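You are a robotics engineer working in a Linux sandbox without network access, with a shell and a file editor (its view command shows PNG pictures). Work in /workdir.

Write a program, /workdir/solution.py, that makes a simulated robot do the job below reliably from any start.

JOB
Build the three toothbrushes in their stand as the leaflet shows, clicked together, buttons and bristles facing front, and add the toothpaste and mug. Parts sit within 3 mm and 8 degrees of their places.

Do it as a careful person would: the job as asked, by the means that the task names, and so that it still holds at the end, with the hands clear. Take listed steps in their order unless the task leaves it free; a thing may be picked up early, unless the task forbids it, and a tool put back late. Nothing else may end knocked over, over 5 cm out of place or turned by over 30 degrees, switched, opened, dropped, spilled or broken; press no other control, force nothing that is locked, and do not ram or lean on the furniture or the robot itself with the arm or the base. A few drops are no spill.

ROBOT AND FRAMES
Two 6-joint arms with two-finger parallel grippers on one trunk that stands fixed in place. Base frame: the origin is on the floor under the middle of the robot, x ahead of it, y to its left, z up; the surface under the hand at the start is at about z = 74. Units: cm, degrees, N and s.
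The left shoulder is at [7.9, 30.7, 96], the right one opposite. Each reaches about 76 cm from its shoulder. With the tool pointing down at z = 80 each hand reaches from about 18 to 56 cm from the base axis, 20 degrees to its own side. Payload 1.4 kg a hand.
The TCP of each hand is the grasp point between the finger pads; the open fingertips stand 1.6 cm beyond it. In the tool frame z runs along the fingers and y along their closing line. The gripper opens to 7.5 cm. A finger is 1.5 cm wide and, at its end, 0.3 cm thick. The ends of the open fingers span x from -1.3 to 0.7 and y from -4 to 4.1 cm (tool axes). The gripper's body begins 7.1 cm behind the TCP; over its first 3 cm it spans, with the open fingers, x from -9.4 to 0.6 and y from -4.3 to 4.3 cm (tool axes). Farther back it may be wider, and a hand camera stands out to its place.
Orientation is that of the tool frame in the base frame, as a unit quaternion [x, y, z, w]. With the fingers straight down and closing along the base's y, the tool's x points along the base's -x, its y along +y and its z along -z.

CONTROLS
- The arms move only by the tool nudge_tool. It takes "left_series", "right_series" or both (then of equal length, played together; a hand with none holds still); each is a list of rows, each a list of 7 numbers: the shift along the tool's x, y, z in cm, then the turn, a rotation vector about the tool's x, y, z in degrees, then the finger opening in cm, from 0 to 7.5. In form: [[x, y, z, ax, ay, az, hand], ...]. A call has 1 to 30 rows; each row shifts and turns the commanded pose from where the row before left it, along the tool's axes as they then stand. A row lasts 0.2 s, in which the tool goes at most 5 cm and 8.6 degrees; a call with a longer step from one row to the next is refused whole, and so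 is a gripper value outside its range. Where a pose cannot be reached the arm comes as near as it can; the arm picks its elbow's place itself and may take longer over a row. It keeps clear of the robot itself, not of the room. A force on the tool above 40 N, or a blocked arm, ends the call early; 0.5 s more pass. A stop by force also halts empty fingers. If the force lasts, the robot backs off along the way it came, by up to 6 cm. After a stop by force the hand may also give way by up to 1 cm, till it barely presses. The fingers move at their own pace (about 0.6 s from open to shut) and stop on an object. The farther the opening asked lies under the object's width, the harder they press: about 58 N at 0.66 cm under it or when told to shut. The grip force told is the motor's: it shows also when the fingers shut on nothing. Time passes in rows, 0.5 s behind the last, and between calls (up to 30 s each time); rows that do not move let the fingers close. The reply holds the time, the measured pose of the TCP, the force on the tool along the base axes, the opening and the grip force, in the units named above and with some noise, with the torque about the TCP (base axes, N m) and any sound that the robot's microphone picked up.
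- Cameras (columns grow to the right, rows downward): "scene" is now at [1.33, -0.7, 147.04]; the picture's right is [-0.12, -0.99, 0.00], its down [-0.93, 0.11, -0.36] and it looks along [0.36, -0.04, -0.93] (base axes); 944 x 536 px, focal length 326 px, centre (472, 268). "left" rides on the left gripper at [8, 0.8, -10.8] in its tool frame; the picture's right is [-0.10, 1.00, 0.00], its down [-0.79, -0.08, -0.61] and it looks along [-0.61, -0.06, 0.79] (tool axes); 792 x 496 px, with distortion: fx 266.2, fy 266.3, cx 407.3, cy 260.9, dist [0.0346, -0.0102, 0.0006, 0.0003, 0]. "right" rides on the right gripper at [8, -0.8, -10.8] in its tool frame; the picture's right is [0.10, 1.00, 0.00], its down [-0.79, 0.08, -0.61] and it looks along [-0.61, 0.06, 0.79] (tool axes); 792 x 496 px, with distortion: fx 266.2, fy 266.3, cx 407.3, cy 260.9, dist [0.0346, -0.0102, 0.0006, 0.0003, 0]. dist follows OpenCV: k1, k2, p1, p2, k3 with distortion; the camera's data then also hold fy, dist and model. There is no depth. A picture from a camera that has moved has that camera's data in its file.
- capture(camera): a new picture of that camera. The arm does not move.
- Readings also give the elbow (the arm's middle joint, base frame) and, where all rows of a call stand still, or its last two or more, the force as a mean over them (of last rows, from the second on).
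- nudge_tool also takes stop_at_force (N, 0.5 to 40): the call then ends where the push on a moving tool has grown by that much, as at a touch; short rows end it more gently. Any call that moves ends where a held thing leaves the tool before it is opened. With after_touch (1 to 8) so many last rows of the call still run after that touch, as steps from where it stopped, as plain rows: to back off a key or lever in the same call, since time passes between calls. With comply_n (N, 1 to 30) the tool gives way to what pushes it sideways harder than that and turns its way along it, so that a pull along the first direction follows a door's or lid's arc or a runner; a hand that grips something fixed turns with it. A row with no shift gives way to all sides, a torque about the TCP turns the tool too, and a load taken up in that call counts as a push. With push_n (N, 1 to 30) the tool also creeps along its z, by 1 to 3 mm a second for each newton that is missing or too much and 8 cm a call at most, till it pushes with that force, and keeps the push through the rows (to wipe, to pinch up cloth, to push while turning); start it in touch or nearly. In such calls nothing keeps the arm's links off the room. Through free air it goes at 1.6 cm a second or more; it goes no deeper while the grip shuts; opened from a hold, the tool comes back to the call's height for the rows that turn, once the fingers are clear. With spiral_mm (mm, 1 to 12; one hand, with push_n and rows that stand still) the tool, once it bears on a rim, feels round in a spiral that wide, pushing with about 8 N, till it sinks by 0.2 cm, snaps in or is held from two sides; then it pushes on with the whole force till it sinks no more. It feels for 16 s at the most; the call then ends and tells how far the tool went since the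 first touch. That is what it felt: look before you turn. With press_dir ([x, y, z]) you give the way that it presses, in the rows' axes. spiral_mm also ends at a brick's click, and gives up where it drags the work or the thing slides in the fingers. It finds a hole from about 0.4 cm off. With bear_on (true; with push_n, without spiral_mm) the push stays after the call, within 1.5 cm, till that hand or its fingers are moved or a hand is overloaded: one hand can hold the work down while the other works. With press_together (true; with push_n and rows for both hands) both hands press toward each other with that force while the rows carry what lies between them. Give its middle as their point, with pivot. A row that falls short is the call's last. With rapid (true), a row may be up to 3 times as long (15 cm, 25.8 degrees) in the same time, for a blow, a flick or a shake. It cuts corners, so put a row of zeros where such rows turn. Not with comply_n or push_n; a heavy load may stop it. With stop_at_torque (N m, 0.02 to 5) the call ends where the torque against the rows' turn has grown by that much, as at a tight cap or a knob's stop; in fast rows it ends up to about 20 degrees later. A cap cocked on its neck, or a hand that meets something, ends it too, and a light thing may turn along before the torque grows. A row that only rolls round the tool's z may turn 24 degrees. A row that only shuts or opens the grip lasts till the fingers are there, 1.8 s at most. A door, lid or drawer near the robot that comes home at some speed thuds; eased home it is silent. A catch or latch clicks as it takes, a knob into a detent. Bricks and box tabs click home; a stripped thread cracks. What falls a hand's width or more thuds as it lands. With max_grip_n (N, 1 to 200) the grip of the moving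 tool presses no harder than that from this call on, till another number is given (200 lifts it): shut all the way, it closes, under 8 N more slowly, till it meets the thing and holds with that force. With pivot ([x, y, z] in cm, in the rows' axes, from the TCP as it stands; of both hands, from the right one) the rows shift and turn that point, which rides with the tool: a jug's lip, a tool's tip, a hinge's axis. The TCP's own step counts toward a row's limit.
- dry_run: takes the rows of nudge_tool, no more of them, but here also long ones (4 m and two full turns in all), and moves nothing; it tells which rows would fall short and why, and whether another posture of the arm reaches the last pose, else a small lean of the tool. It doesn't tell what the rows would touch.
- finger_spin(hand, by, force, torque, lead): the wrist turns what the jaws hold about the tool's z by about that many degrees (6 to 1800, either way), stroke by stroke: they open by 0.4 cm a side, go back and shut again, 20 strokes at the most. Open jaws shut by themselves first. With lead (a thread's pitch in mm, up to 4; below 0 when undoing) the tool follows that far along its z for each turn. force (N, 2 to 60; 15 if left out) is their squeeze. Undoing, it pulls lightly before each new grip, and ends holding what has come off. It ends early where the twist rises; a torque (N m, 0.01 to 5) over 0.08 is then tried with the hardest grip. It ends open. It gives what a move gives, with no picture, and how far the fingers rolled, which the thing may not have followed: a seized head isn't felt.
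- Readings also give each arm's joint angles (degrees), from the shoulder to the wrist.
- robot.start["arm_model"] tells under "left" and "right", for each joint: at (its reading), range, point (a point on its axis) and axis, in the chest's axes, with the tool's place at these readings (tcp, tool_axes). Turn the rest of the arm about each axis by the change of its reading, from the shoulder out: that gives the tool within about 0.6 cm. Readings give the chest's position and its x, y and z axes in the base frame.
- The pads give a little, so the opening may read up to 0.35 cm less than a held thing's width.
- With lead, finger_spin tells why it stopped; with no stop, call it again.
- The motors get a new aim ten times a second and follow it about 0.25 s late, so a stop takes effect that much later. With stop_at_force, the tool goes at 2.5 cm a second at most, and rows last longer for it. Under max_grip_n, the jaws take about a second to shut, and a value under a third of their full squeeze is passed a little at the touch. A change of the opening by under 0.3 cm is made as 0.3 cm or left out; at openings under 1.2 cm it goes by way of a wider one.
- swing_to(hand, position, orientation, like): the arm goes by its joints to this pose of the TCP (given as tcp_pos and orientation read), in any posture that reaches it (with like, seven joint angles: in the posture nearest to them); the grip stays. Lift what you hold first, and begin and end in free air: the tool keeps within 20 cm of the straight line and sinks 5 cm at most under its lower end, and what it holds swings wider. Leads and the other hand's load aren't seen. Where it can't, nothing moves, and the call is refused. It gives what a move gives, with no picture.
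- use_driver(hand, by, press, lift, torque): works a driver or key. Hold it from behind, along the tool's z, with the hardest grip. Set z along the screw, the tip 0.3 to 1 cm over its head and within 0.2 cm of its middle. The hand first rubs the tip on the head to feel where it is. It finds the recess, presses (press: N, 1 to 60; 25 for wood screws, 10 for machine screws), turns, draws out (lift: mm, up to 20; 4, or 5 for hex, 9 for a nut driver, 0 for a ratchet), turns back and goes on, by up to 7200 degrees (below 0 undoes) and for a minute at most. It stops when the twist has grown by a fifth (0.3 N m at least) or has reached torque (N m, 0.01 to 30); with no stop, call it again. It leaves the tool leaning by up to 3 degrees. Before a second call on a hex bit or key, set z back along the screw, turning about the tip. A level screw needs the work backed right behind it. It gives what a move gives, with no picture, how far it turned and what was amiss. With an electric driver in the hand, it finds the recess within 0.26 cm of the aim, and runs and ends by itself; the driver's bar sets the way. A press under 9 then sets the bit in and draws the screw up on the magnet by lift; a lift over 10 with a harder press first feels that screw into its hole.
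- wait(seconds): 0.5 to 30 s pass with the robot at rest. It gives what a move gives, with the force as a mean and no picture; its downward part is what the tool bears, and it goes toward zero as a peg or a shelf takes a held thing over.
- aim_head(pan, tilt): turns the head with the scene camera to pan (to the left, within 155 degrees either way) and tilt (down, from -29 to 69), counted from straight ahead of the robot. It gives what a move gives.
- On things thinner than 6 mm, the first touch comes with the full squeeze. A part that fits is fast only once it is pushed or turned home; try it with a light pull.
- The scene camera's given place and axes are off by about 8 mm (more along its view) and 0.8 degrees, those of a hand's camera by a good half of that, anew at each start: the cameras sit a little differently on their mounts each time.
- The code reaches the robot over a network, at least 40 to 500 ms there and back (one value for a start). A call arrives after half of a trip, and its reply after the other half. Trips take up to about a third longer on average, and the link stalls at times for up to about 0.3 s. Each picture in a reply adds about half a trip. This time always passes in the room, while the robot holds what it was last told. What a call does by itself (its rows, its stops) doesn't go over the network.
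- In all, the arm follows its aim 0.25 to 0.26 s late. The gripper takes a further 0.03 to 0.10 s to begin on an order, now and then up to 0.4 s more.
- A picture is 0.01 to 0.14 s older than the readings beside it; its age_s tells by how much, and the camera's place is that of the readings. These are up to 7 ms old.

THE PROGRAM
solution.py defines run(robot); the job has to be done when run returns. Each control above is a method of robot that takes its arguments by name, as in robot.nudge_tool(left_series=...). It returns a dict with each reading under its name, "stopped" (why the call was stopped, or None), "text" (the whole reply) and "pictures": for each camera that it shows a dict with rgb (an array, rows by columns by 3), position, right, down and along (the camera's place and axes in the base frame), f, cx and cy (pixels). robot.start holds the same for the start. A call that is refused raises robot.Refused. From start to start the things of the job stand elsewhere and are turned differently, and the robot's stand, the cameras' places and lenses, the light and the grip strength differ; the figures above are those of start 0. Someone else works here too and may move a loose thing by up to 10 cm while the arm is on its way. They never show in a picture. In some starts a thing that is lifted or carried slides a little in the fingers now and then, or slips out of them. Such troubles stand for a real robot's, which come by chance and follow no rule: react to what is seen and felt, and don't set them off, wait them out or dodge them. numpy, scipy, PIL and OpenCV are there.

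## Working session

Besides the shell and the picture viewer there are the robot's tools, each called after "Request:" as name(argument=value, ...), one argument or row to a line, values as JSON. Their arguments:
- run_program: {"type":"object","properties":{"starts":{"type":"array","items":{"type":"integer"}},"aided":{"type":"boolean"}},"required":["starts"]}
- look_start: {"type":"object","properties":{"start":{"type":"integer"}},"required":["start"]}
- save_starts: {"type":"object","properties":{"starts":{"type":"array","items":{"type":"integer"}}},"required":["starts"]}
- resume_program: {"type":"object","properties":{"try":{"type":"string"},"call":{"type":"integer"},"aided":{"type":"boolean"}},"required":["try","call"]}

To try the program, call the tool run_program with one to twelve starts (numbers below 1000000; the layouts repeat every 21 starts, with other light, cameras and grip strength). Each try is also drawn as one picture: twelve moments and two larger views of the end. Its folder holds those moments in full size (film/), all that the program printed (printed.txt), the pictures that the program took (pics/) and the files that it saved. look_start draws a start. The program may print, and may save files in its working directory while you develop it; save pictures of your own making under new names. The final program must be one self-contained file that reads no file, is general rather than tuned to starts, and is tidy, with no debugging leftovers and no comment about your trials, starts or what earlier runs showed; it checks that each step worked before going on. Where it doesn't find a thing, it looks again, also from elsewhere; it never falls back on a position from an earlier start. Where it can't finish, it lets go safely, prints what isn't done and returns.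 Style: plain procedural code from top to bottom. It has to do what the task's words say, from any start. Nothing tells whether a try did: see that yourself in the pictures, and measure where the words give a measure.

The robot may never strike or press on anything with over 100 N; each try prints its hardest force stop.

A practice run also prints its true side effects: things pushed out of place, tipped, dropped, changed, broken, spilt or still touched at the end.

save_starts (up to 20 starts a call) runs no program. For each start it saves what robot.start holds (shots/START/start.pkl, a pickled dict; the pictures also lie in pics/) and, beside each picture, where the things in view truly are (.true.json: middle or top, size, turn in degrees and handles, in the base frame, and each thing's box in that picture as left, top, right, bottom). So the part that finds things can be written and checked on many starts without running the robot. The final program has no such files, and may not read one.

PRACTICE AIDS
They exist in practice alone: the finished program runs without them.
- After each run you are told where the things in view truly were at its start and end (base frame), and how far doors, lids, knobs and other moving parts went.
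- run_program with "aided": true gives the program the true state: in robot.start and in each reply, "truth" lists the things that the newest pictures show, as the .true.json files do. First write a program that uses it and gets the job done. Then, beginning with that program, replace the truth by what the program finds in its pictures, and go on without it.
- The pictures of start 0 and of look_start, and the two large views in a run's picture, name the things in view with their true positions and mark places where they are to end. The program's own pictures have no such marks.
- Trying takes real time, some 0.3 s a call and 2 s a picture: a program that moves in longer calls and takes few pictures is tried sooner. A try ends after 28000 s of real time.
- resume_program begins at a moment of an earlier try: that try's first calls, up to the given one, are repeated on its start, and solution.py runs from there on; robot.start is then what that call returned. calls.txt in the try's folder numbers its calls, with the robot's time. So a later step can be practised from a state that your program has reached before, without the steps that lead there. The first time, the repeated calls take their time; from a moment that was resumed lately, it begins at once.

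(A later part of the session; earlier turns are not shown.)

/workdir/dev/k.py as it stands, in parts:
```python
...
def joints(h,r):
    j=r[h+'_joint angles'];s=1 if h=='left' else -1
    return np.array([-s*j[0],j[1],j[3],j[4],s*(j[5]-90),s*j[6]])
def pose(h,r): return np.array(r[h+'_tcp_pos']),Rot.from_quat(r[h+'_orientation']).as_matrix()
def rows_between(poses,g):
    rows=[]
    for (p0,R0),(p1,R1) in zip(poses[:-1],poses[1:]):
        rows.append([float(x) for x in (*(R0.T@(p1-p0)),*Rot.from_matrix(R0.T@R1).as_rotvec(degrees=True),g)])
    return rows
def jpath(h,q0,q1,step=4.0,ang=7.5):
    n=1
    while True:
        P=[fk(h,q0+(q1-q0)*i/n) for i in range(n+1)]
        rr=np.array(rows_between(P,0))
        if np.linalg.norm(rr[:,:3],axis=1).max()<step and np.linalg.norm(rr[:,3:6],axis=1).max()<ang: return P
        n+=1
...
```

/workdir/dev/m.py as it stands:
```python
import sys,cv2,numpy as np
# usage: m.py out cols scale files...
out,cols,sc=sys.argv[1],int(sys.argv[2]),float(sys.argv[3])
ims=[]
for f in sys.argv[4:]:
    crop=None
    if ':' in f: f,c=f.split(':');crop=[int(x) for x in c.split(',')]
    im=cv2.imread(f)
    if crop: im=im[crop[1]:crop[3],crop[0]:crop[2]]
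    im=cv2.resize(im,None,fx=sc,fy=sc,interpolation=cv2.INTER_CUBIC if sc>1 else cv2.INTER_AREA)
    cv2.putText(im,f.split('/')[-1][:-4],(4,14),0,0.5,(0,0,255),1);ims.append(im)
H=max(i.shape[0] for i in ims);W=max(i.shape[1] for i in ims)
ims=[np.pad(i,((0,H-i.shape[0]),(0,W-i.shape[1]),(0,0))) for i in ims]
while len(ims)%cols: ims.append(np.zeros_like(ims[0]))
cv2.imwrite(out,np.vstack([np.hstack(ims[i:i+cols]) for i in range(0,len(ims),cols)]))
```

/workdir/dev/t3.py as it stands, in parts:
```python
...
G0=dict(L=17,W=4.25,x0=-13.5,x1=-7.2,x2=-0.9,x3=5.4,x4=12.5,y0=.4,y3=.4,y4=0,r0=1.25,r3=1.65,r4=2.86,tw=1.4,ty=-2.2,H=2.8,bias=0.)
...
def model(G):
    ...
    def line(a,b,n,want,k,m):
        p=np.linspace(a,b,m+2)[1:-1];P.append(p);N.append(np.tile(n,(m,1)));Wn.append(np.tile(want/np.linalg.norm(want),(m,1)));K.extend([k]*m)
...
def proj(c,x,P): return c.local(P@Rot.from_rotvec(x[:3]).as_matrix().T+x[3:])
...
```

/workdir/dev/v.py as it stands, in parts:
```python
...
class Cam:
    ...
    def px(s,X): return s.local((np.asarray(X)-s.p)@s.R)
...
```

View /workdir/dev/a.png

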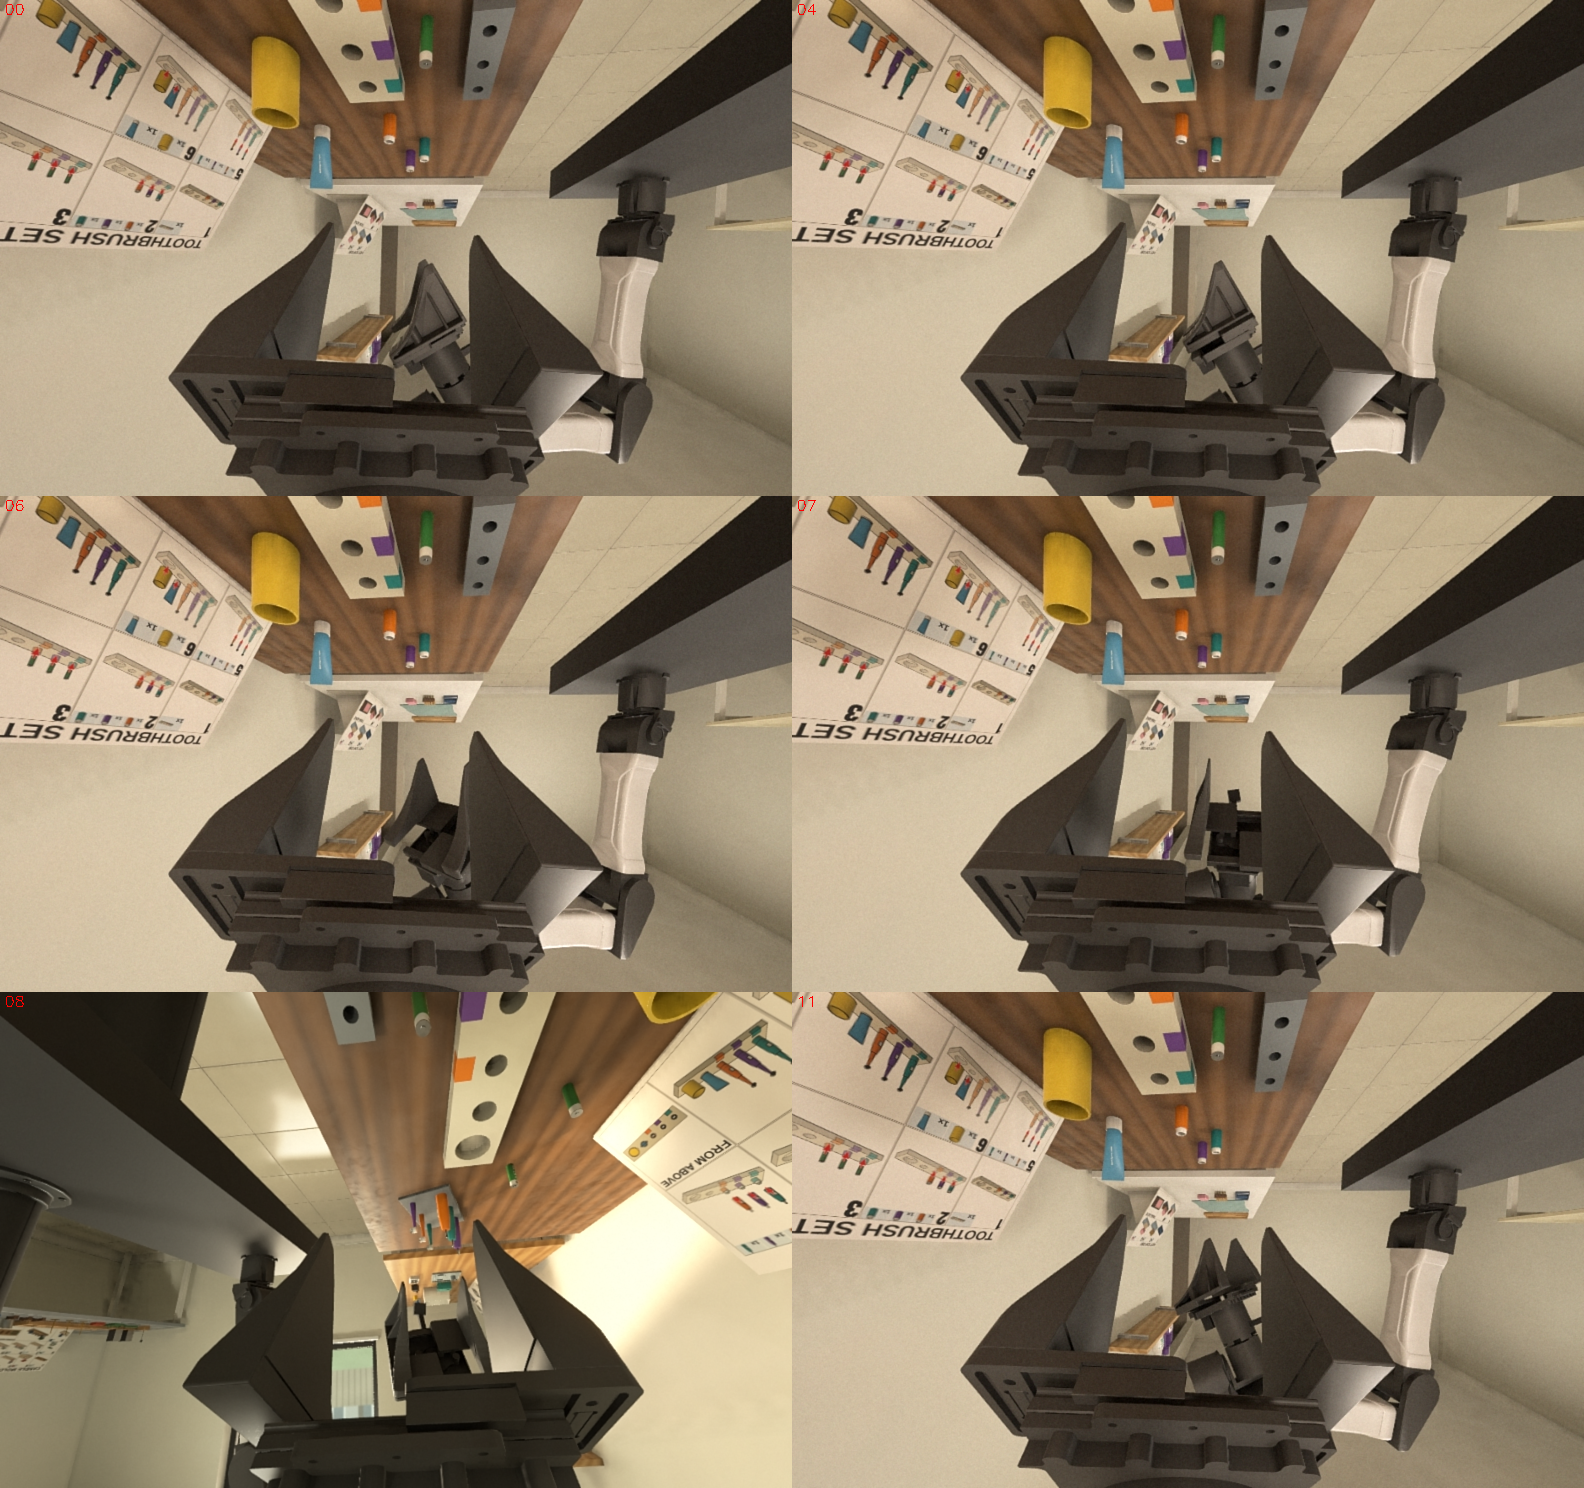

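View /workdir/dev/b.png

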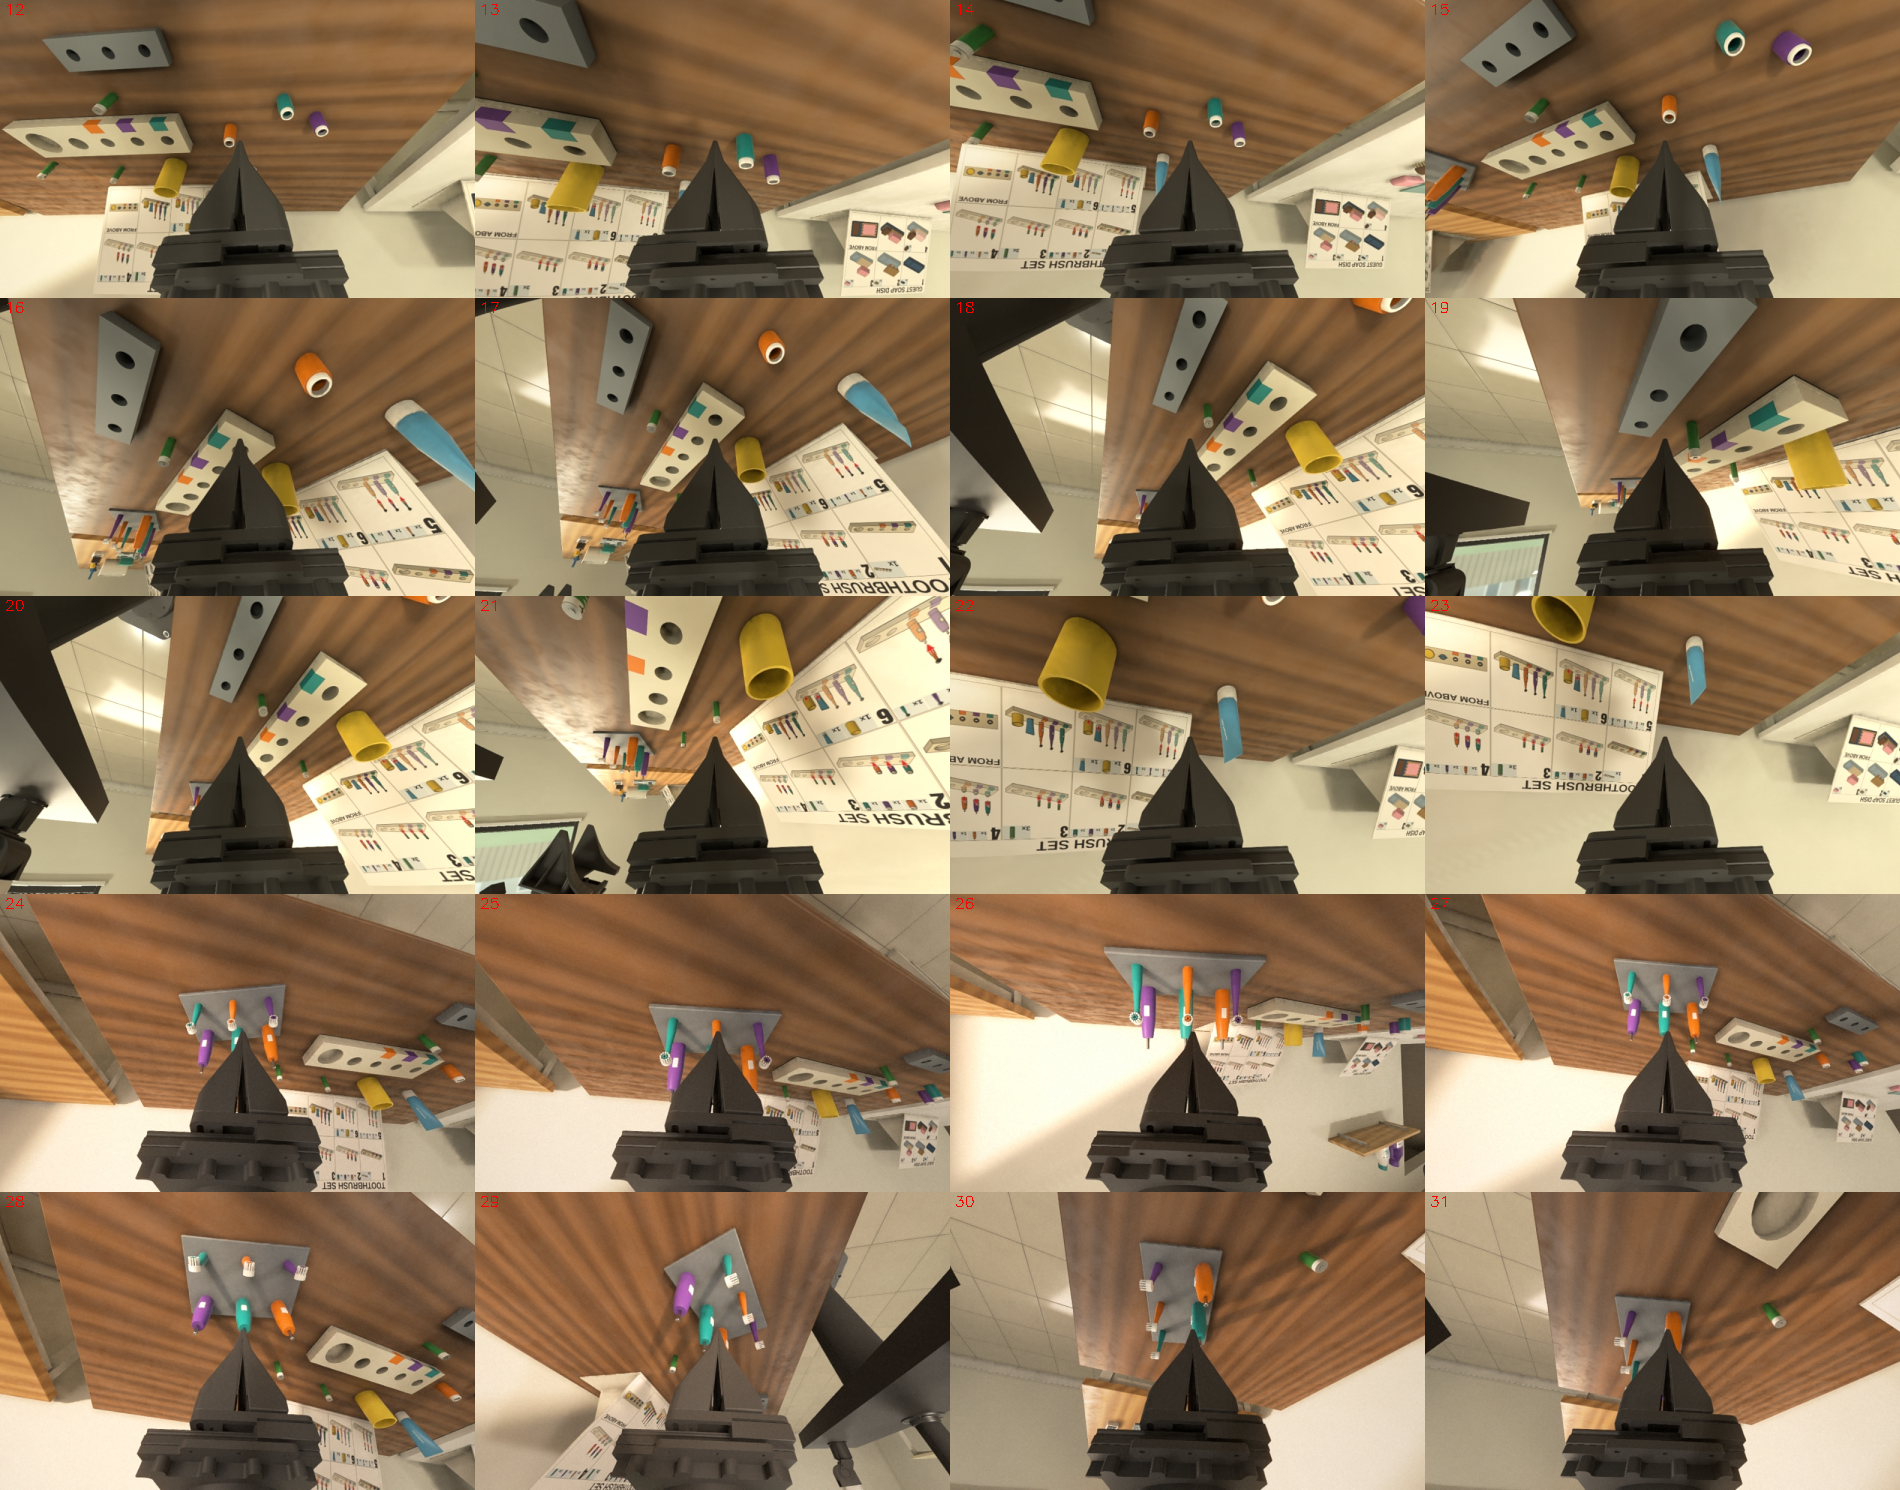

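```bash
cd /workdir/dev; cat > cal.py <<'E'
from t3 import *
def true_pose(h,q,x):
    p,R=fk(h,q+x[:6]);Rb=Rot.from_rotvec([x[12],x[13],0],degrees=True).as_matrix()
    return BASE[h]+Rb@(p-BASE[h])+[0,0,x[14]],Rb@R
def getq(h,rd):
    p,R=pose(h,rd);q=ik(h,p,R,0);return joints(h,rd) if q is None else q
def campose(h,q,x,c):
    p,R=fk(h,q);mp=R.T@(c.p-p);mR=R.T@c.R;p,R=true_pose(h,q,x)
    return p+R@(mp+x[6:9]),R@Rot.from_rotvec(x[9:12],degrees=True).as_matrix()@mR
def calib(s,h):
    O=[o for o in pickle.load(open('/workdir/dev/fits.pkl','rb')) if o['frac']>0.8 and len(o['idx'])>150 and (o['s'],o['h'])==(s,h)];P=model(G0)[0]
    for o in O:
        o['q']=getq(h,o['read']);f=lambda x:((proj(o['c'],x,P[o['idx']])-o['tgt'])*o['n']).sum(1)
        J=np.stack([(f(o['x']+1e-5*e)-f(o['x']))/1e-5 for e in np.eye(6)],1)
        C=np.linalg.inv(J.T@J)*0.6**2+np.diag([np.radians(.05)**2]*3+[.03**2]*3);o['W']=np.linalg.cholesky(np.linalg.inv(C)).T
    def res(x):
        rr=[]
        for o in O:
            sx,sy,yaw=o['stand'];cp,cR=campose(h,o['q'],x,o['c'])
            y=np.r_[Rot.from_matrix(cR.T@rz(yaw)).as_rotvec(),cR.T@(np.array([sx,sy,74])-cp)]
            if y[:3]@o['x'][:3]<0: y[:3]*=1-2*np.pi/np.linalg.norm(y[:3])
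            rr.append(o['W']@(y-o['x']))
        return np.r_[np.ravel(rr),x[:6]/5,x[6:12]/.5,x[12:]/1]
    return least_squares(res,np.zeros(15),loss='soft_l1').x
def rect(c,o,ex,ez,xr,zr,ppc):
    X,Z=np.meshgrid(np.arange(xr[0],xr[1],1/ppc),np.arange(zr[1],zr[0],-1/ppc))
    im=cv2.remap(c.rgb[:,:,::-1],c.px(o+X[...,None]*ex+Z[...,None]*ez).astype(np.float32),None,cv2.INTER_CUBIC)
    g=im.copy()
    for x in range(int(np.ceil(xr[0])),int(xr[1])+1): cv2.line(g,(int((x-xr[0])*ppc),0),(int((x-xr[0])*ppc),9999),(255,0,0));cv2.putText(im,str(x),(int((x-xr[0])*ppc)+2,12),0,.4,(0,0,255))
    for z in range(int(np.ceil(zr[0])),int(zr[1])+1): cv2.line(g,(0,int((zr[1]-z)*ppc)),(9999,int((zr[1]-z)*ppc)),(255,0,0));cv2.putText(im,str(z),(0,int((zr[1]-z)*ppc)-2),0,.4,(0,0,255))
    return cv2.addWeighted(im,.7,g,.3,0)
E
cat > t8.py <<'E'
from cal import *
X={h:calib(10,h) for h in BASE};pickle.dump(X,open('x10.pkl','wb'));print(X)
L=pickle.load(open('/workdir/runs/006_start10/log.pkl','rb'))
C=[]
for e in L:
    c=Cam(e['pic']);h=e['cam'];c.p,c.R=campose(h,getq(h,e['read']),X[h],c);C.append(c)
ims=[]
for i,y in ((4,0),(0,-3.8)):
    p,R=true_pose('left',getq('left',L[i]['read']),X['left']);print(R.T@(C[i].p-p))
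    C[i].rgb=(255*(C[i].rgb/255)**.6).astype(np.uint8)
    ims.append(rect(C[i],p+y*R[:,1],R[:,0],-R[:,2],(-12,10),(-3,18),28))
p,R=true_pose('left',getq('left',L[7]['read']),X['left']);C[7].rgb=(255*(C[7].rgb/255)**.6).astype(np.uint8);print(R.T@(C[7].p-p))
ims.append(rect(C[7],p-2*R[:,0],R[:,1],-R[:,2],(-9,9),(-3,18),28))
cv2.imwrite('a.png',np.hstack(ims))
ims=[]
for i,xy,z0,w in ((13,(45.1,36.6),74,2),(16,(51,26.5),74,2),(19,(42.8,6.9),74,1.5),(26,(47.1,-29.7),74.8,2),(26,(51.2,-42),74.8,2),(26,(44.3,-44.2),74.8,1.5),(26,(40.3,-31.9),74.8,1.5),(29,(44.3,-44.2),74.8,2),(22,(66.1,30.1),74,3),(7,(66.1,30.1),74,3),(16,(66.1,30.1),74,3)):
    o=np.array([*xy,z0]);d=o-C[i].p;ex=np.array([d[1],-d[0],0]);ex/=np.linalg.norm(ex)
    ims.append(rect(C[i],o,ex,np.array([0,0,1.]),(-w,w),(-1.5,13.5),40))
cv2.imwrite('b.png',np.hstack(ims))
E
python3 t8.py
```

```text
{'left': array([ 0.725, -1.609,  1.097, -1.18 , -2.649,  1.109, -0.177,  0.168,  0.03 , -0.659, -0.241,  0.   ,  0.507, -0.327, -1.233]), 'right': array([-0.937,  0.902, -0.31 ,  1.145,  1.594, -1.795, -0.197,  0.198, -0.229, -0.209,  0.14 , -0.054, -0.246, -0.964, -0.52 ])}
[ -2.107 -36.806   4.7  ]
[ -1.999 -36.751   4.882]
[-28.77   -0.072  20.247]
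```

View /workdir/dev/a.png

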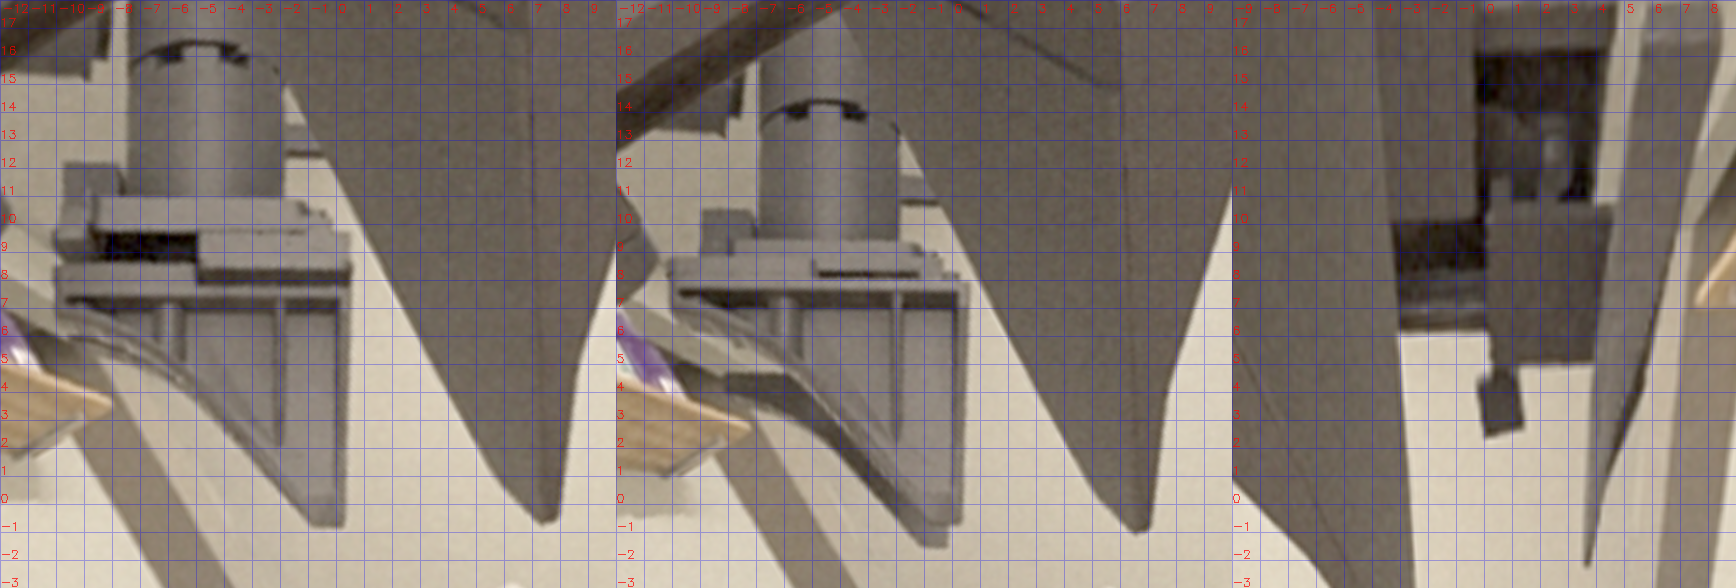

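View /workdir/dev/b.png

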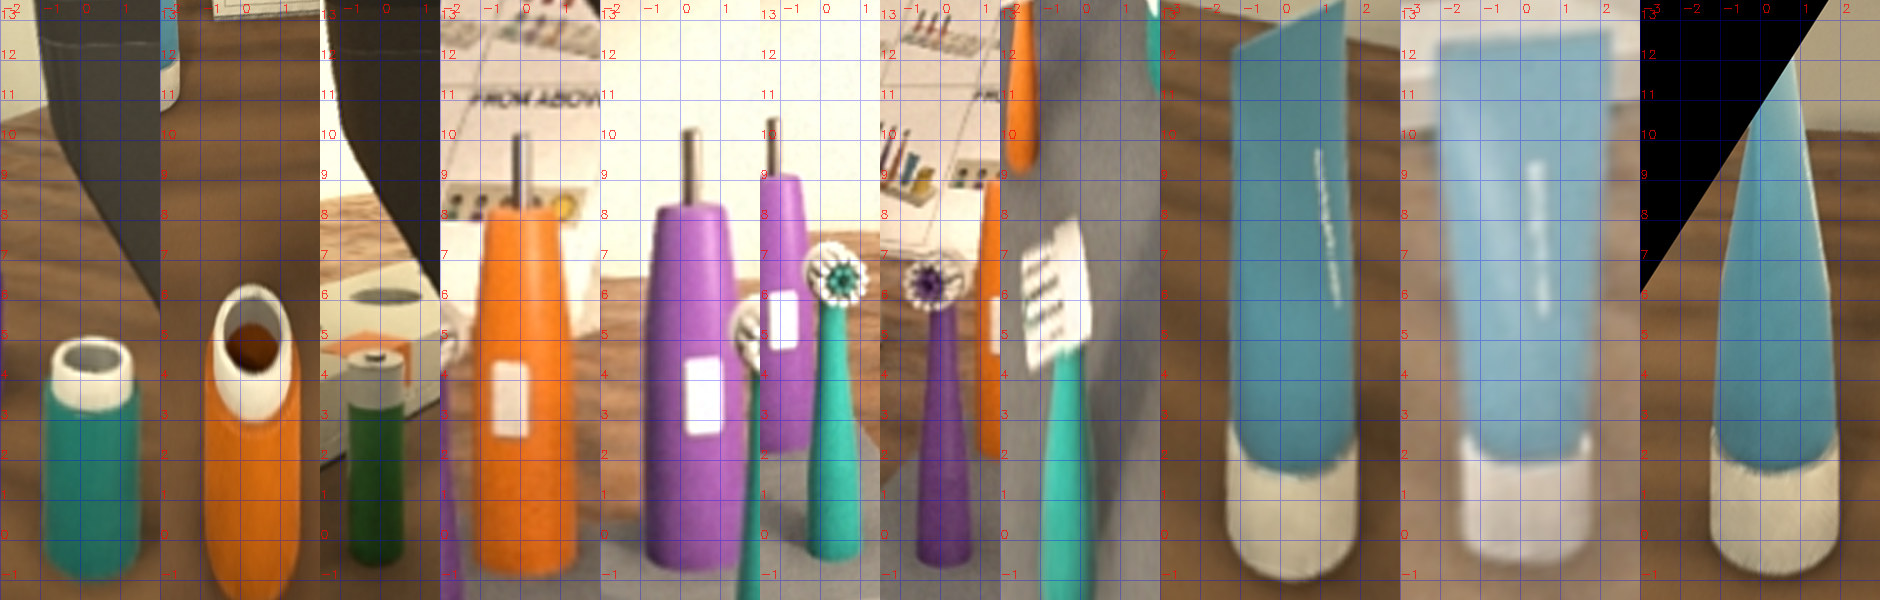

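```bash
cd /workdir; cat > dev/ex.py <<'E'
from cal import *
class Ex:
    def __init__(s,robot,X):
        s.r=robot;s.last=robot.start;s.X=X;s.log=[];s.G={h:robot.start[h+'_grip_width'] for h in BASE};s.G={h:min(7.5,max(0,v)) for h,v in s.G.items()}
    def tp(s,h): return true_pose(h,getq(h,s.last),s.X[h])
    def inv(s,h,p,R):
        p=np.array(p,float);pc,Rc=p.copy(),R.copy()
        for _ in range(6):
            q=ik(h,pc,Rc,0.5);assert q is not None,(h,p);pt,Rt=true_pose(h,q,s.X[h]);pc=pc+p-pt;Rc=R@Rt.T@Rc
        return q
    def nud(s,h,rows,tag='',**kw):
        for i in range(0,len(rows),30): s.last=s.r.nudge_tool(**{h+'_series':rows[i:i+30]},**kw)
        r=s.last;extra=[l for l in r['text'].split('\n') if not l.startswith(('t:','left_','right_','chest','head','left joints','right joints'))]
        if tag or extra: print(f"{r['t']:.1f}",tag,h,s.tp(h)[0].round(2),'F',r[h+'_wrist_force'],'g',r[h+'_grip_width'],r[h+'_grip_force'],r['stopped'],extra)
        return r
    def go(s,h,q,g=None):
        if g is not None: s.G[h]=g
        s.nud(h,rows_between(jpath(h,getq(h,s.last),q),s.G[h]))
    def to(s,h,p,yaw,pitch,g=None,it=0):
        q=s.inv(h,p,ori(yaw,pitch));s.go(h,q,g)
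        for _ in range(it): s.go(h,q)
    def line(s,h,d,step=1.0,tag='',**kw):
        R=s.tp(h)[1];n=int(np.ceil(np.linalg.norm(d)/step));v=R.T@d/n
        return s.nud(h,[[*map(float,v),0,0,0,s.G[h]]]*n,tag,**kw)
    def grip(s,h,g,tag='grip',**kw):
        s.G[h]=g;return s.nud(h,[[0,0,0,0,0,0,g]]*5,tag,**kw)
    def push(s,h,n,tag='push',rows=10,**kw):
        return s.nud(h,[[0,0,0,0,0,0,s.G[h]]]*rows,tag,push_n=n,press_dir=[float(x) for x in s.tp(h)[1].T@[0,0,-1]],**kw)
    def cap(s,c,tag,near=None):
        r=s.r.capture(camera=c);p=dict(r['pictures'][c])
        s.log.append(dict(cam=c,tag=tag,pic=p,read={k:v for k,v in s.last.items() if k not in('pictures','truth')},truth=r.get('truth')))
        if near is not None:
            for t in r['truth']:
                if np.hypot(*(np.array(t['centre'][:2])-near[:2]))<3: print('     ',len(s.log)-1,tag,t['name'],t['centre'],t['yaw'],t['tilt'],t['foot_top_z'])
    def save(s): pickle.dump(s.log,open('log.pkl','wb'))
E
cat > solution.py <<'E'
import sys
sys.path.insert(0,'/workdir/dev')
from ex import *
def run(robot):
    e=Ex(robot,pickle.load(open('/workdir/dev/x10.pkl','rb')))
    U=np.array([0,0,1.]);H=np.array([51.4,0.9,74.8])
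    try:
        e.to('right',[36,-22,96],50,10,0);e.to('right',[38,-14,90],50,25,0)
        for name,h,P,gz,gw,y0,y1,pit,z0,z1,F in (('sleeve','left',[51,26.5,74],3.8,4.5,-5,-33,25,2.0,0,15),('batt','left',[42.8,6.9,74],4.6,3.5,-30,-33,25,4.8,2.0,10),('motor','right',[47.1,-29.7,74.8],6.8,4.2,18,0,30,5.4,4,30),('head','right',[42.3,-38.1,74.8],3.8,3.5,18,0,40,14.4,12.6,20)):
            P=np.array(P);o='left' if h=='right' else 'right'
            if name=='motor': e.to('left',[36,22,96],-50,10,0);e.to('left',[40,16,90],-55,25,0);e.to('right',[38,-25,96],18,25,0)
            e.to(h,P+U*(gz+12),y0,pit,gw);e.to(h,P+U*(gz+5),y0,pit,it=2);e.cap(h,name+' pre',P)
            e.line(h,-3*U);e.to(h,P+U*gz,y0,pit,it=3);e.cap(h,name+' at',P)
            e.grip(h,0);e.cap(h,name+' gripped',P)
            e.line(h,3*U,0.5,'lift');e.line(h,9*U);e.cap(h,name+' lifted',P)
            e.to(h,H+U*(z0+gz+6),y1,pit);e.to(h,H+U*(z0+gz+0.8),y1,pit,it=4);e.cap(h,name+' hover',H);e.cap(o,name+' hover')
            e.line(h,-(0.8+z0-z1+.3)*U,0.2,'down',stop_at_force=5);e.cap(h,name+' touch',H);e.cap(o,name+' touch')
            e.push(h,F,'spiral',spiral_mm=5);e.cap(h,name+' spiral',H);e.cap(o,name+' spiral')
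            e.grip(h,gw);e.line(h,10*U);e.cap(o,name+' done',H)
    finally: e.save()
E
```

```text
(no output)
```

Request:
run_program(
  starts=[10],
  aided=true,
)

```text
start 10: the program ran to its end; ended at 199 s after 137 calls; force stops 0; side effects: none; picture: runs/007_start10/film.png
truly, at the start (base frame, cm): toothbrush stand middle [51.0, 0.0, 75.4], turned -90.0 degrees; battery sleeve middle [45.1, 36.6, 76.4], turned -176.0 degrees; toothbrush battery middle [63.3, -5.5, 76.5], turned 88.0 degrees; battery sleeve middle [49.1, 43.2, 76.4], turned -28.0 degrees; toothbrush battery middle [42.8, 6.9, 76.5], turned 102.0 degrees; battery sleeve middle [51.0, 26.5, 76.4], turned -73.0 degrees; toothbrush battery middle [60.4, -22.0, 76.5], turned 151.0 degrees; toothpaste tube middle [66.1, 30.1, 80.3], turned 174.0 degrees; tooth mug middle [62.7, 10.0, 78.2], turned 12.0 degrees; motor unit middle [49.1, -35.8, 80.0], turned -72.0 degrees; brush head middle [44.3, -44.2, 78.5], turned -72.0 degrees; motor unit middle [51.2, -42.0, 80.0], turned -72.0 degrees; brush head middle [40.3, -31.9, 78.5], turned -72.0 degrees; motor unit middle [47.1, -29.7, 80.0], turned -72.0 degrees; brush head middle [42.3, -38.1, 78.5], turned -72.0 degrees; peg board middle [45.8, -36.9, 75.3], turned -72.0 degrees
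truly, at the end (base frame, cm): toothbrush stand middle [51.0, 0.0, 75.4], turned -90.0 degrees; battery sleeve middle [45.1, 36.6, 76.4], turned -176.0 degrees; toothbrush battery middle [63.3, -5.5, 76.5], turned 88.0 degrees; battery sleeve middle [49.1, 43.2, 76.4], turned -28.0 degrees; toothbrush battery middle [53.1, -0.2, 79.3], turned 95.0 degrees; battery sleeve middle [51.4, 0.8, 77.2], turned -75.0 degrees; toothbrush battery middle [60.4, -22.0, 76.5], turned 151.0 degrees; toothpaste tube middle [66.1, 30.1, 80.3], turned 174.0 degrees; tooth mug middle [62.7, 10.0, 78.2], turned 12.0 degrees; motor unit middle [49.0, -35.8, 80.0], turned -72.0 degrees; brush head middle [44.2, -44.2, 78.5], turned -72.0 degrees; motor unit middle [51.0, -41.9, 80.0], turned -72.0 degrees; brush head middle [40.1, -31.8, 78.5], turned -72.0 degrees; motor unit middle [51.4, 0.8, 84.1], turned -68.0 degrees; brush head middle [51.3, 0.7, 92.5], turned -78.0 degrees; cell block middle [36.0, 12.0, 74.9], turned -90.0 degrees
.2, -38.1, 78.5] -72.0 0 [74.8, 82.3]
      34 head at brush head [42.2, -38.1, 78.5] -72.0 0 [74.8, 82.3]
160.5 grip right [ 42.38 -38.13  78.6 ] F [0.3, -0.4, -0.7] g 0.99 54.0 None []
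      35 head gripped brush head [42.3, -38.1, 78.6] -72.0 1 [74.8, 82.3]
162.3 lift right [ 42.07 -38.05  81.25] F [0.7, 0.0, -1.7] g 0.99 54.2 None []
      36 head lifted brush head [41.8, -37.6, 90.0] -72.0 1 [86.3, 93.8]
      37 head hover toothbrush stand [51.0, 0.0, 75.4] -90.0 0 [74.0, 76.8]
      37 head hover toothbrush battery [53.1, -0.2, 79.3] 95.0 0 [76.8, 81.8]
      37 head hover battery sleeve [51.3, 0.9, 77.2] -80.0 0 [74.8, 79.6]
      37 head hover motor unit [51.4, 1.0, 84.1] -75.0 0 [78.9, 89.3]
      37 head hover brush head [51.0, 1.0, 93.8] -90.0 1 [90.1, 97.6]
175.5 down right [52.34  1.59 92.92] F [0.6, 0.8, -1.0] g 0.99 53.5 stopped in row 14 (right hand): the force on the tool changed by as much as was asked; the commanded pose now lies on the row's line, as far along as the tool got ["stopped in row 14 (right hand): the force on the tool changed by as much as was asked; the commanded pose now lies on the row's line, as far along as the tool got"]
      39 head touch toothbrush stand [51.0, 0.0, 75.4] -90.0 0 [74.0, 76.8]
      39 head touch toothbrush battery [53.1, -0.2, 79.3] 95.0 0 [76.8, 81.8]
      39 head touch battery sleeve [51.6, 1.0, 77.3] -75.0 8 [74.7, 79.9]
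      39 head touch motor unit [52.0, 1.5, 84.3] -74.0 4 [79.0, 89.6]
      39 head touch brush head [51.9, 1.6, 92.6] -90.0 3 [88.8, 96.4]
193.8 spiral right [53.25  1.87 92.48] F [-0.7, 1.8, 10.8] g 0.99 54.4 None ['the right tool went since the first touch: [0.54, 0.11, -0.02]']
      41 head spiral toothbrush stand [51.0, 0.0, 75.4] -90.0 0 [74.0, 76.8]
      41 head spiral toothbrush battery [53.1, -0.2, 79.3] 96.0 0 [76.8, 81.8]
      41 head spiral battery sleeve [51.6, 1.0, 77.3] -74.0 9 [74.7, 79.9]
      41 head spiral motor unit [52.4, 1.7, 84.1] -78.0 8 [78.7, 89.5]
      41 head spiral brush head [52.6, 2.0, 92.4] -90.0 5 [88.6, 96.2]
195.8 grip right [52.37  1.33 88.88] F [0.6, -0.5, 0.6] g 3.5 0.1 None []
      43 head done toothbrush stand [51.0, 0.0, 75.4] -90.0 0 [74.0, 76.8]
      43 head done toothbrush battery [53.1, -0.2, 79.3] 95.0 0 [76.8, 81.8]
      43 head done battery sleeve [51.4, 0.8, 77.2] -75.0 0 [74.8, 79.6]
      43 head done motor unit [51.4, 0.8, 84.1] -68.0 0 [78.9, 89.3]
      43 head done brush head [51.3, 0.7, 92.5] -78.0 3 [88.7, 96.3]
```

```bash
cd /workdir; cat runs/007_start10/printed.txt | cut -c1-420; cat > dev/dump.py <<'E'
import sys,pickle,cv2,os,shutil
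L=pickle.load(open(f'/workdir/runs/{sys.argv[1]}/log.pkl','rb'));shutil.rmtree('/workdir/dev/p',ignore_errors=True);os.makedirs('/workdir/dev/p')
for i,e in enumerate(L): cv2.imwrite(f"/workdir/dev/p/{i:02d}_{e['tag'].replace(' ','_')}.png",e['pic']['rgb'][:,:,::-1])
E
cd dev; python3 dump.py 007_start10; python3 m.py a.png 6 1 $(ls p/*_{gripped,hover,spiral,done}.png | sort | sed 's/$/:250,40,550,340/')
```

```text
      0 sleeve pre battery sleeve [51.0, 26.5, 76.4] -73.0 0 [74.0, 78.8]
      1 sleeve at battery sleeve [51.0, 26.5, 76.4] -73.0 0 [74.0, 78.8]
14.6 grip left [50.78 26.44 77.5 ] F [-0.3, -0.7, 0.1] g 2.26 54.1 None []
      2 sleeve gripped battery sleeve [51.0, 26.8, 76.4] -75.0 0 [74.0, 78.8]
16.4 lift left [50.73 26.36 80.04] F [0.5, -0.1, -0.5] g 2.26 54.0 None []
      3 sleeve lifted battery sleeve [51.1, 26.3, 87.9] -75.0 0 [85.5, 90.4]
      4 sleeve hover toothbrush stand [51.0, 0.0, 75.4] -90.0 0 [74.0, 76.8]
      4 sleeve hover battery sleeve [51.3, 0.9, 80.0] -103.0 1 [77.6, 82.4]
28.4 down left [51.79  0.82 80.47] F [-3.7, 1.3, -0.9] g 2.26 54.0 stopped in row 14 (left hand): the force on the tool changed by as much as was asked; the commanded pose now lies on the row's line, as far along as the tool got ["stopped in row 14 (left hand): the force on the tool changed by as much as was asked; the commanded pose now lies on the row's line, as far along as the tool got"]
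      6 sleeve touch toothbrush stand [51.0, 0.0, 75.4] -90.0 0 [74.0, 76.8]
      6 sleeve touch battery sleeve [51.8, 0.7, 79.2] -102.0 1 [76.8, 81.6]
46.2 spiral left [51.61  0.85 80.16] F [-3.9, 3.3, 8.5] g 2.26 54.4 None ['the left tool went since the first touch: [-0.06, 0.13, -0.09]']
      8 sleeve spiral toothbrush stand [51.0, 0.0, 75.4] -90.0 0 [74.0, 76.8]
      8 sleeve spiral battery sleeve [52.0, 0.8, 79.2] -102.0 7 [76.6, 81.7]
48.1 grip left [50.75  1.15 78.18] F [0.4, -0.4, 4.3] g 4.46 0.0 None []
      10 sleeve done toothbrush stand [51.0, 0.0, 75.4] -90.0 0 [74.0, 76.8]
      10 sleeve done battery sleeve [50.5, 1.0, 77.9] -86.0 62 [75.6, 80.3]
      11 batt pre toothbrush battery [42.8, 6.9, 76.5] 102.0 0 [74.0, 79.0]
      12 batt at toothbrush battery [42.8, 6.9, 76.5] 102.0 0 [74.0, 79.0]
60.7 grip left [42.85  6.9  78.5 ] F [-0.5, 0.1, 0.6] g 1.24 53.7 None []
      13 batt gripped toothbrush battery [42.8, 7.0, 76.5] 102.0 0 [74.0, 79.0]
62.5 lift left [42.66  6.86 80.87] F [-0.4, -0.1, -0.9] g 1.24 54.3 None []
      14 batt lifted toothbrush battery [42.6, 6.3, 87.6] 102.0 1 [85.1, 90.1]
      15 batt hover toothbrush stand [51.0, 0.0, 75.4] -90.0 0 [74.0, 76.8]
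      15 batt hover toothbrush battery [51.1, 1.1, 82.4] 99.0 1 [79.9, 85.0]
      15 batt hover battery sleeve [50.5, 1.0, 77.9] -86.0 62 [75.6, 80.3]
75.0 down left [52.49  0.21 82.86] F [1.3, -0.9, 2.1] g 1.24 54.4 None []
      17 batt touch toothbrush stand [51.0, 0.0, 75.4] -90.0 0 [74.0, 76.8]
      17 batt touch toothbrush battery [52.5, 0.3, 80.6] 98.0 3 [78.1, 83.2]
      17 batt touch battery sleeve [50.5, 1.0, 78.0] -82.0 47 [75.4, 80.7]
93.4 spiral left [52.83  0.39 81.37] F [-2.7, 0.8, 10.9] g 1.24 54.3 None ['the left tool went since the first touch: [0.12, 0.09, -0.04]']
      19 batt spiral toothbrush stand [51.0, 0.0, 75.4] -90.0 0 [74.0, 76.8]
      19 batt spiral toothbrush battery [52.8, 0.1, 79.3] 95.0 5 [76.8, 81.9]
      19 batt spiral battery sleeve [51.3, 1.0, 77.3] -75.0 3 [74.8, 79.8]
95.3 grip left [51.73  1.63 78.21] F [-0.1, -0.6, 2.5] g 3.53 0.0 None []
      21 batt done toothbrush stand [51.0, 0.0, 75.4] -90.0 0 [74.0, 76.8]
      21 batt done toothbrush battery [53.0, -0.1, 79.3] 94.0 0 [76.8, 81.8]
      21 batt done battery sleeve [51.3, 0.9, 77.2] -85.0 0 [74.8, 79.6]
      22 motor pre motor unit [47.1, -29.7, 80.0] -72.0 0 [74.8, 85.2]
      23 motor at motor unit [47.1, -29.7, 80.0] -72.0 0 [74.8, 85.2]
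112.8 grip right [ 47.06 -29.73  81.41] F [0.1, 0.0, 0.9] g 2.29 54.0 None []
      24 motor gripped motor unit [47.1, -29.6, 80.0] -72.0 0 [74.8, 85.2]
114.6 lift right [ 46.63 -29.57  83.86] F [-0.6, -1.0, -1.5] g 2.29 54.4 None []
      25 motor lifted motor unit [46.6, -29.3, 91.3] -72.0 1 [86.1, 96.5]
      26 motor hover toothbrush stand [51.0, 0.0, 75.4] -90.0 0 [74.0, 76.8]
      26 motor hover toothbrush battery [53.0, -0.1, 79.3] 94.0 0 [76.8, 81.8]
      26 motor hover battery sleeve [51.3, 0.9, 77.2] -85.0 0 [74.8, 79.6]
      26 motor hover motor unit [51.3, 1.1, 86.5] -90.0 0 [81.3, 91.7]
126.5 down right [51.6   1.04 86.34] F [-1.6, -2.2, -1.4] g 2.26 54.4 stopped in row 12 (right hand): the force on the tool changed by as much as was asked; the commanded pose now lies on the row's line, as far along as the tool got ["stopped in row 12 (right hand): the force on the tool changed by as much as was asked; the commanded pose now lies on the row's line, as far along as the tool got"]
      28 motor touch toothbrush stand [51.0, 0.0, 75.4] -90.0 0 [74.0, 76.8]
      28 motor touch toothbrush battery [53.0, -0.1, 79.3] 94.0 0 [76.8, 81.8]
      28 motor touch battery sleeve [51.4, 0.9, 77.2] -85.0 0 [74.8, 79.6]
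      28 motor touch motor unit [51.5, 1.1, 84.8] -90.0 0 [79.6, 90.0]
144.2 spiral right [51.89  0.69 86.24] F [1.5, 1.9, 8.1] g 2.26 54.5 None ['the right tool went since the first touch: [0.17, -0.27, 0.02]']
      30 motor spiral toothbrush stand [51.0, 0.0, 75.4] -90.0 0 [74.0, 76.8]
      30 motor spiral toothbrush battery [53.1, -0.2, 79.3] 94.0 3 [76.8, 81.9]
      30 motor spiral battery sleeve [51.5, 0.9, 77.2] -86.0 2 [74.7, 79.6]
      30 motor spiral motor unit [51.8, 0.9, 84.8] -89.0 4 [79.5, 90.1]
146.2 grip right [50.99 -0.07 84.45] F [-0.8, -0.4, 0.1] g 4.19 0.3 None []
      32 motor done toothbrush stand [51.0, 0.0, 75.4] -90.0 0 [74.0, 76.8]
      32 motor done toothbrush battery [53.1, -0.2, 79.3] 95.0 0 [76.8, 81.8]
      32 motor done battery sleeve [51.3, 0.9, 77.2] -80.0 0 [74.8, 79.6]
      32 motor done motor unit [51.4, 1.0, 84.1] -75.0 0 [78.9, 89.3]
      33 head pre brush head [42.2, -38.1, 78.5] -72.0 0 [74.8, 82.3]
      34 head at brush head [42.2, -38.1, 78.5] -72.0 0 [74.8, 82.3]
160.5 grip right [ 42.38 -38.13  78.6 ] F [0.3, -0.4, -0.7] g 0.99 54.0 None []
      35 head gripped brush head [42.3, -38.1, 78.6] -72.0 1 [74.8, 82.3]
162.3 lift right [ 42.07 -38.05  81.25] F [0.7, 0.0, -1.7] g 0.99 54.2 None []
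      36 head lifted brush head [41.8, -37.6, 90.0] -72.0 1 [86.3, 93.8]
      37 head hover toothbrush stand [51.0, 0.0, 75.4] -90.0 0 [74.0, 76.8]
      37 head hover toothbrush battery [53.1, -0.2, 79.3] 95.0 0 [76.8, 81.8]
      37 head hover battery sleeve [51.3, 0.9, 77.2] -80.0 0 [74.8, 79.6]
      37 head hover motor unit [51.4, 1.0, 84.1] -75.0 0 [78.9, 89.3]
      37 head hover brush head [51.0, 1.0, 93.8] -90.0 1 [90.1, 97.6]
175.5 down right [52.34  1.59 92.92] F [0.6, 0.8, -1.0] g 0.99 53.5 stopped in row 14 (right hand): the force on the tool changed by as much as was asked; the commanded pose now lies on the row's line, as far along as the tool got ["stopped in row 14 (right hand): the force on the tool changed by as much as was asked; the commanded pose now lies on the row's line, as far along as the tool got"]
      39 head touch toothbrush stand [51.0, 0.0, 75.4] -90.0 0 [74.0, 76.8]
      39 head touch toothbrush battery [53.1, -0.2, 79.3] 95.0 0 [76.8, 81.8]
      39 head touch battery sleeve [51.6, 1.0, 77.3] -75.0 8 [74.7, 79.9]
      39 head touch motor unit [52.0, 1.5, 84.3] -74.0 4 [79.0, 89.6]
      39 head touch brush head [51.9, 1.6, 92.6] -90.0 3 [88.8, 96.4]
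193.8 spiral right [53.25  1.87 92.48] F [-0.7, 1.8, 10.8] g 0.99 54.4 None ['the right tool went since the first touch: [0.54, 0.11, -0.02]']
      41 head spiral toothbrush stand [51.0, 0.0, 75.4] -90.0 0 [74.0, 76.8]
      41 head spiral toothbrush battery [53.1, -0.2, 79.3] 96.0 0 [76.8, 81.8]
      41 head spiral battery sleeve [51.6, 1.0, 77.3] -74.0 9 [74.7, 79.9]
      41 head spiral motor unit [52.4, 1.7, 84.1] -78.0 8 [78.7, 89.5]
      41 head spiral brush head [52.6, 2.0, 92.4] -90.0 5 [88.6, 96.2]
195.8 grip right [52.37  1.33 88.88] F [0.6, -0.5, 0.6] g 3.5 0.1 None []
      43 head done toothbrush stand [51.0, 0.0, 75.4] -90.0 0 [74.0, 76.8]
      43 head done toothbrush battery [53.1, -0.2, 79.3] 95.0 0 [76.8, 81.8]
      43 head done battery sleeve [51.4, 0.8, 77.2] -75.0 0 [74.8, 79.6]
      43 head done motor unit [51.4, 0.8, 84.1] -68.0 0 [78.9, 89.3]
      43 head done brush head [51.3, 0.7, 92.5] -78.0 3 [88.7, 96.3]
```

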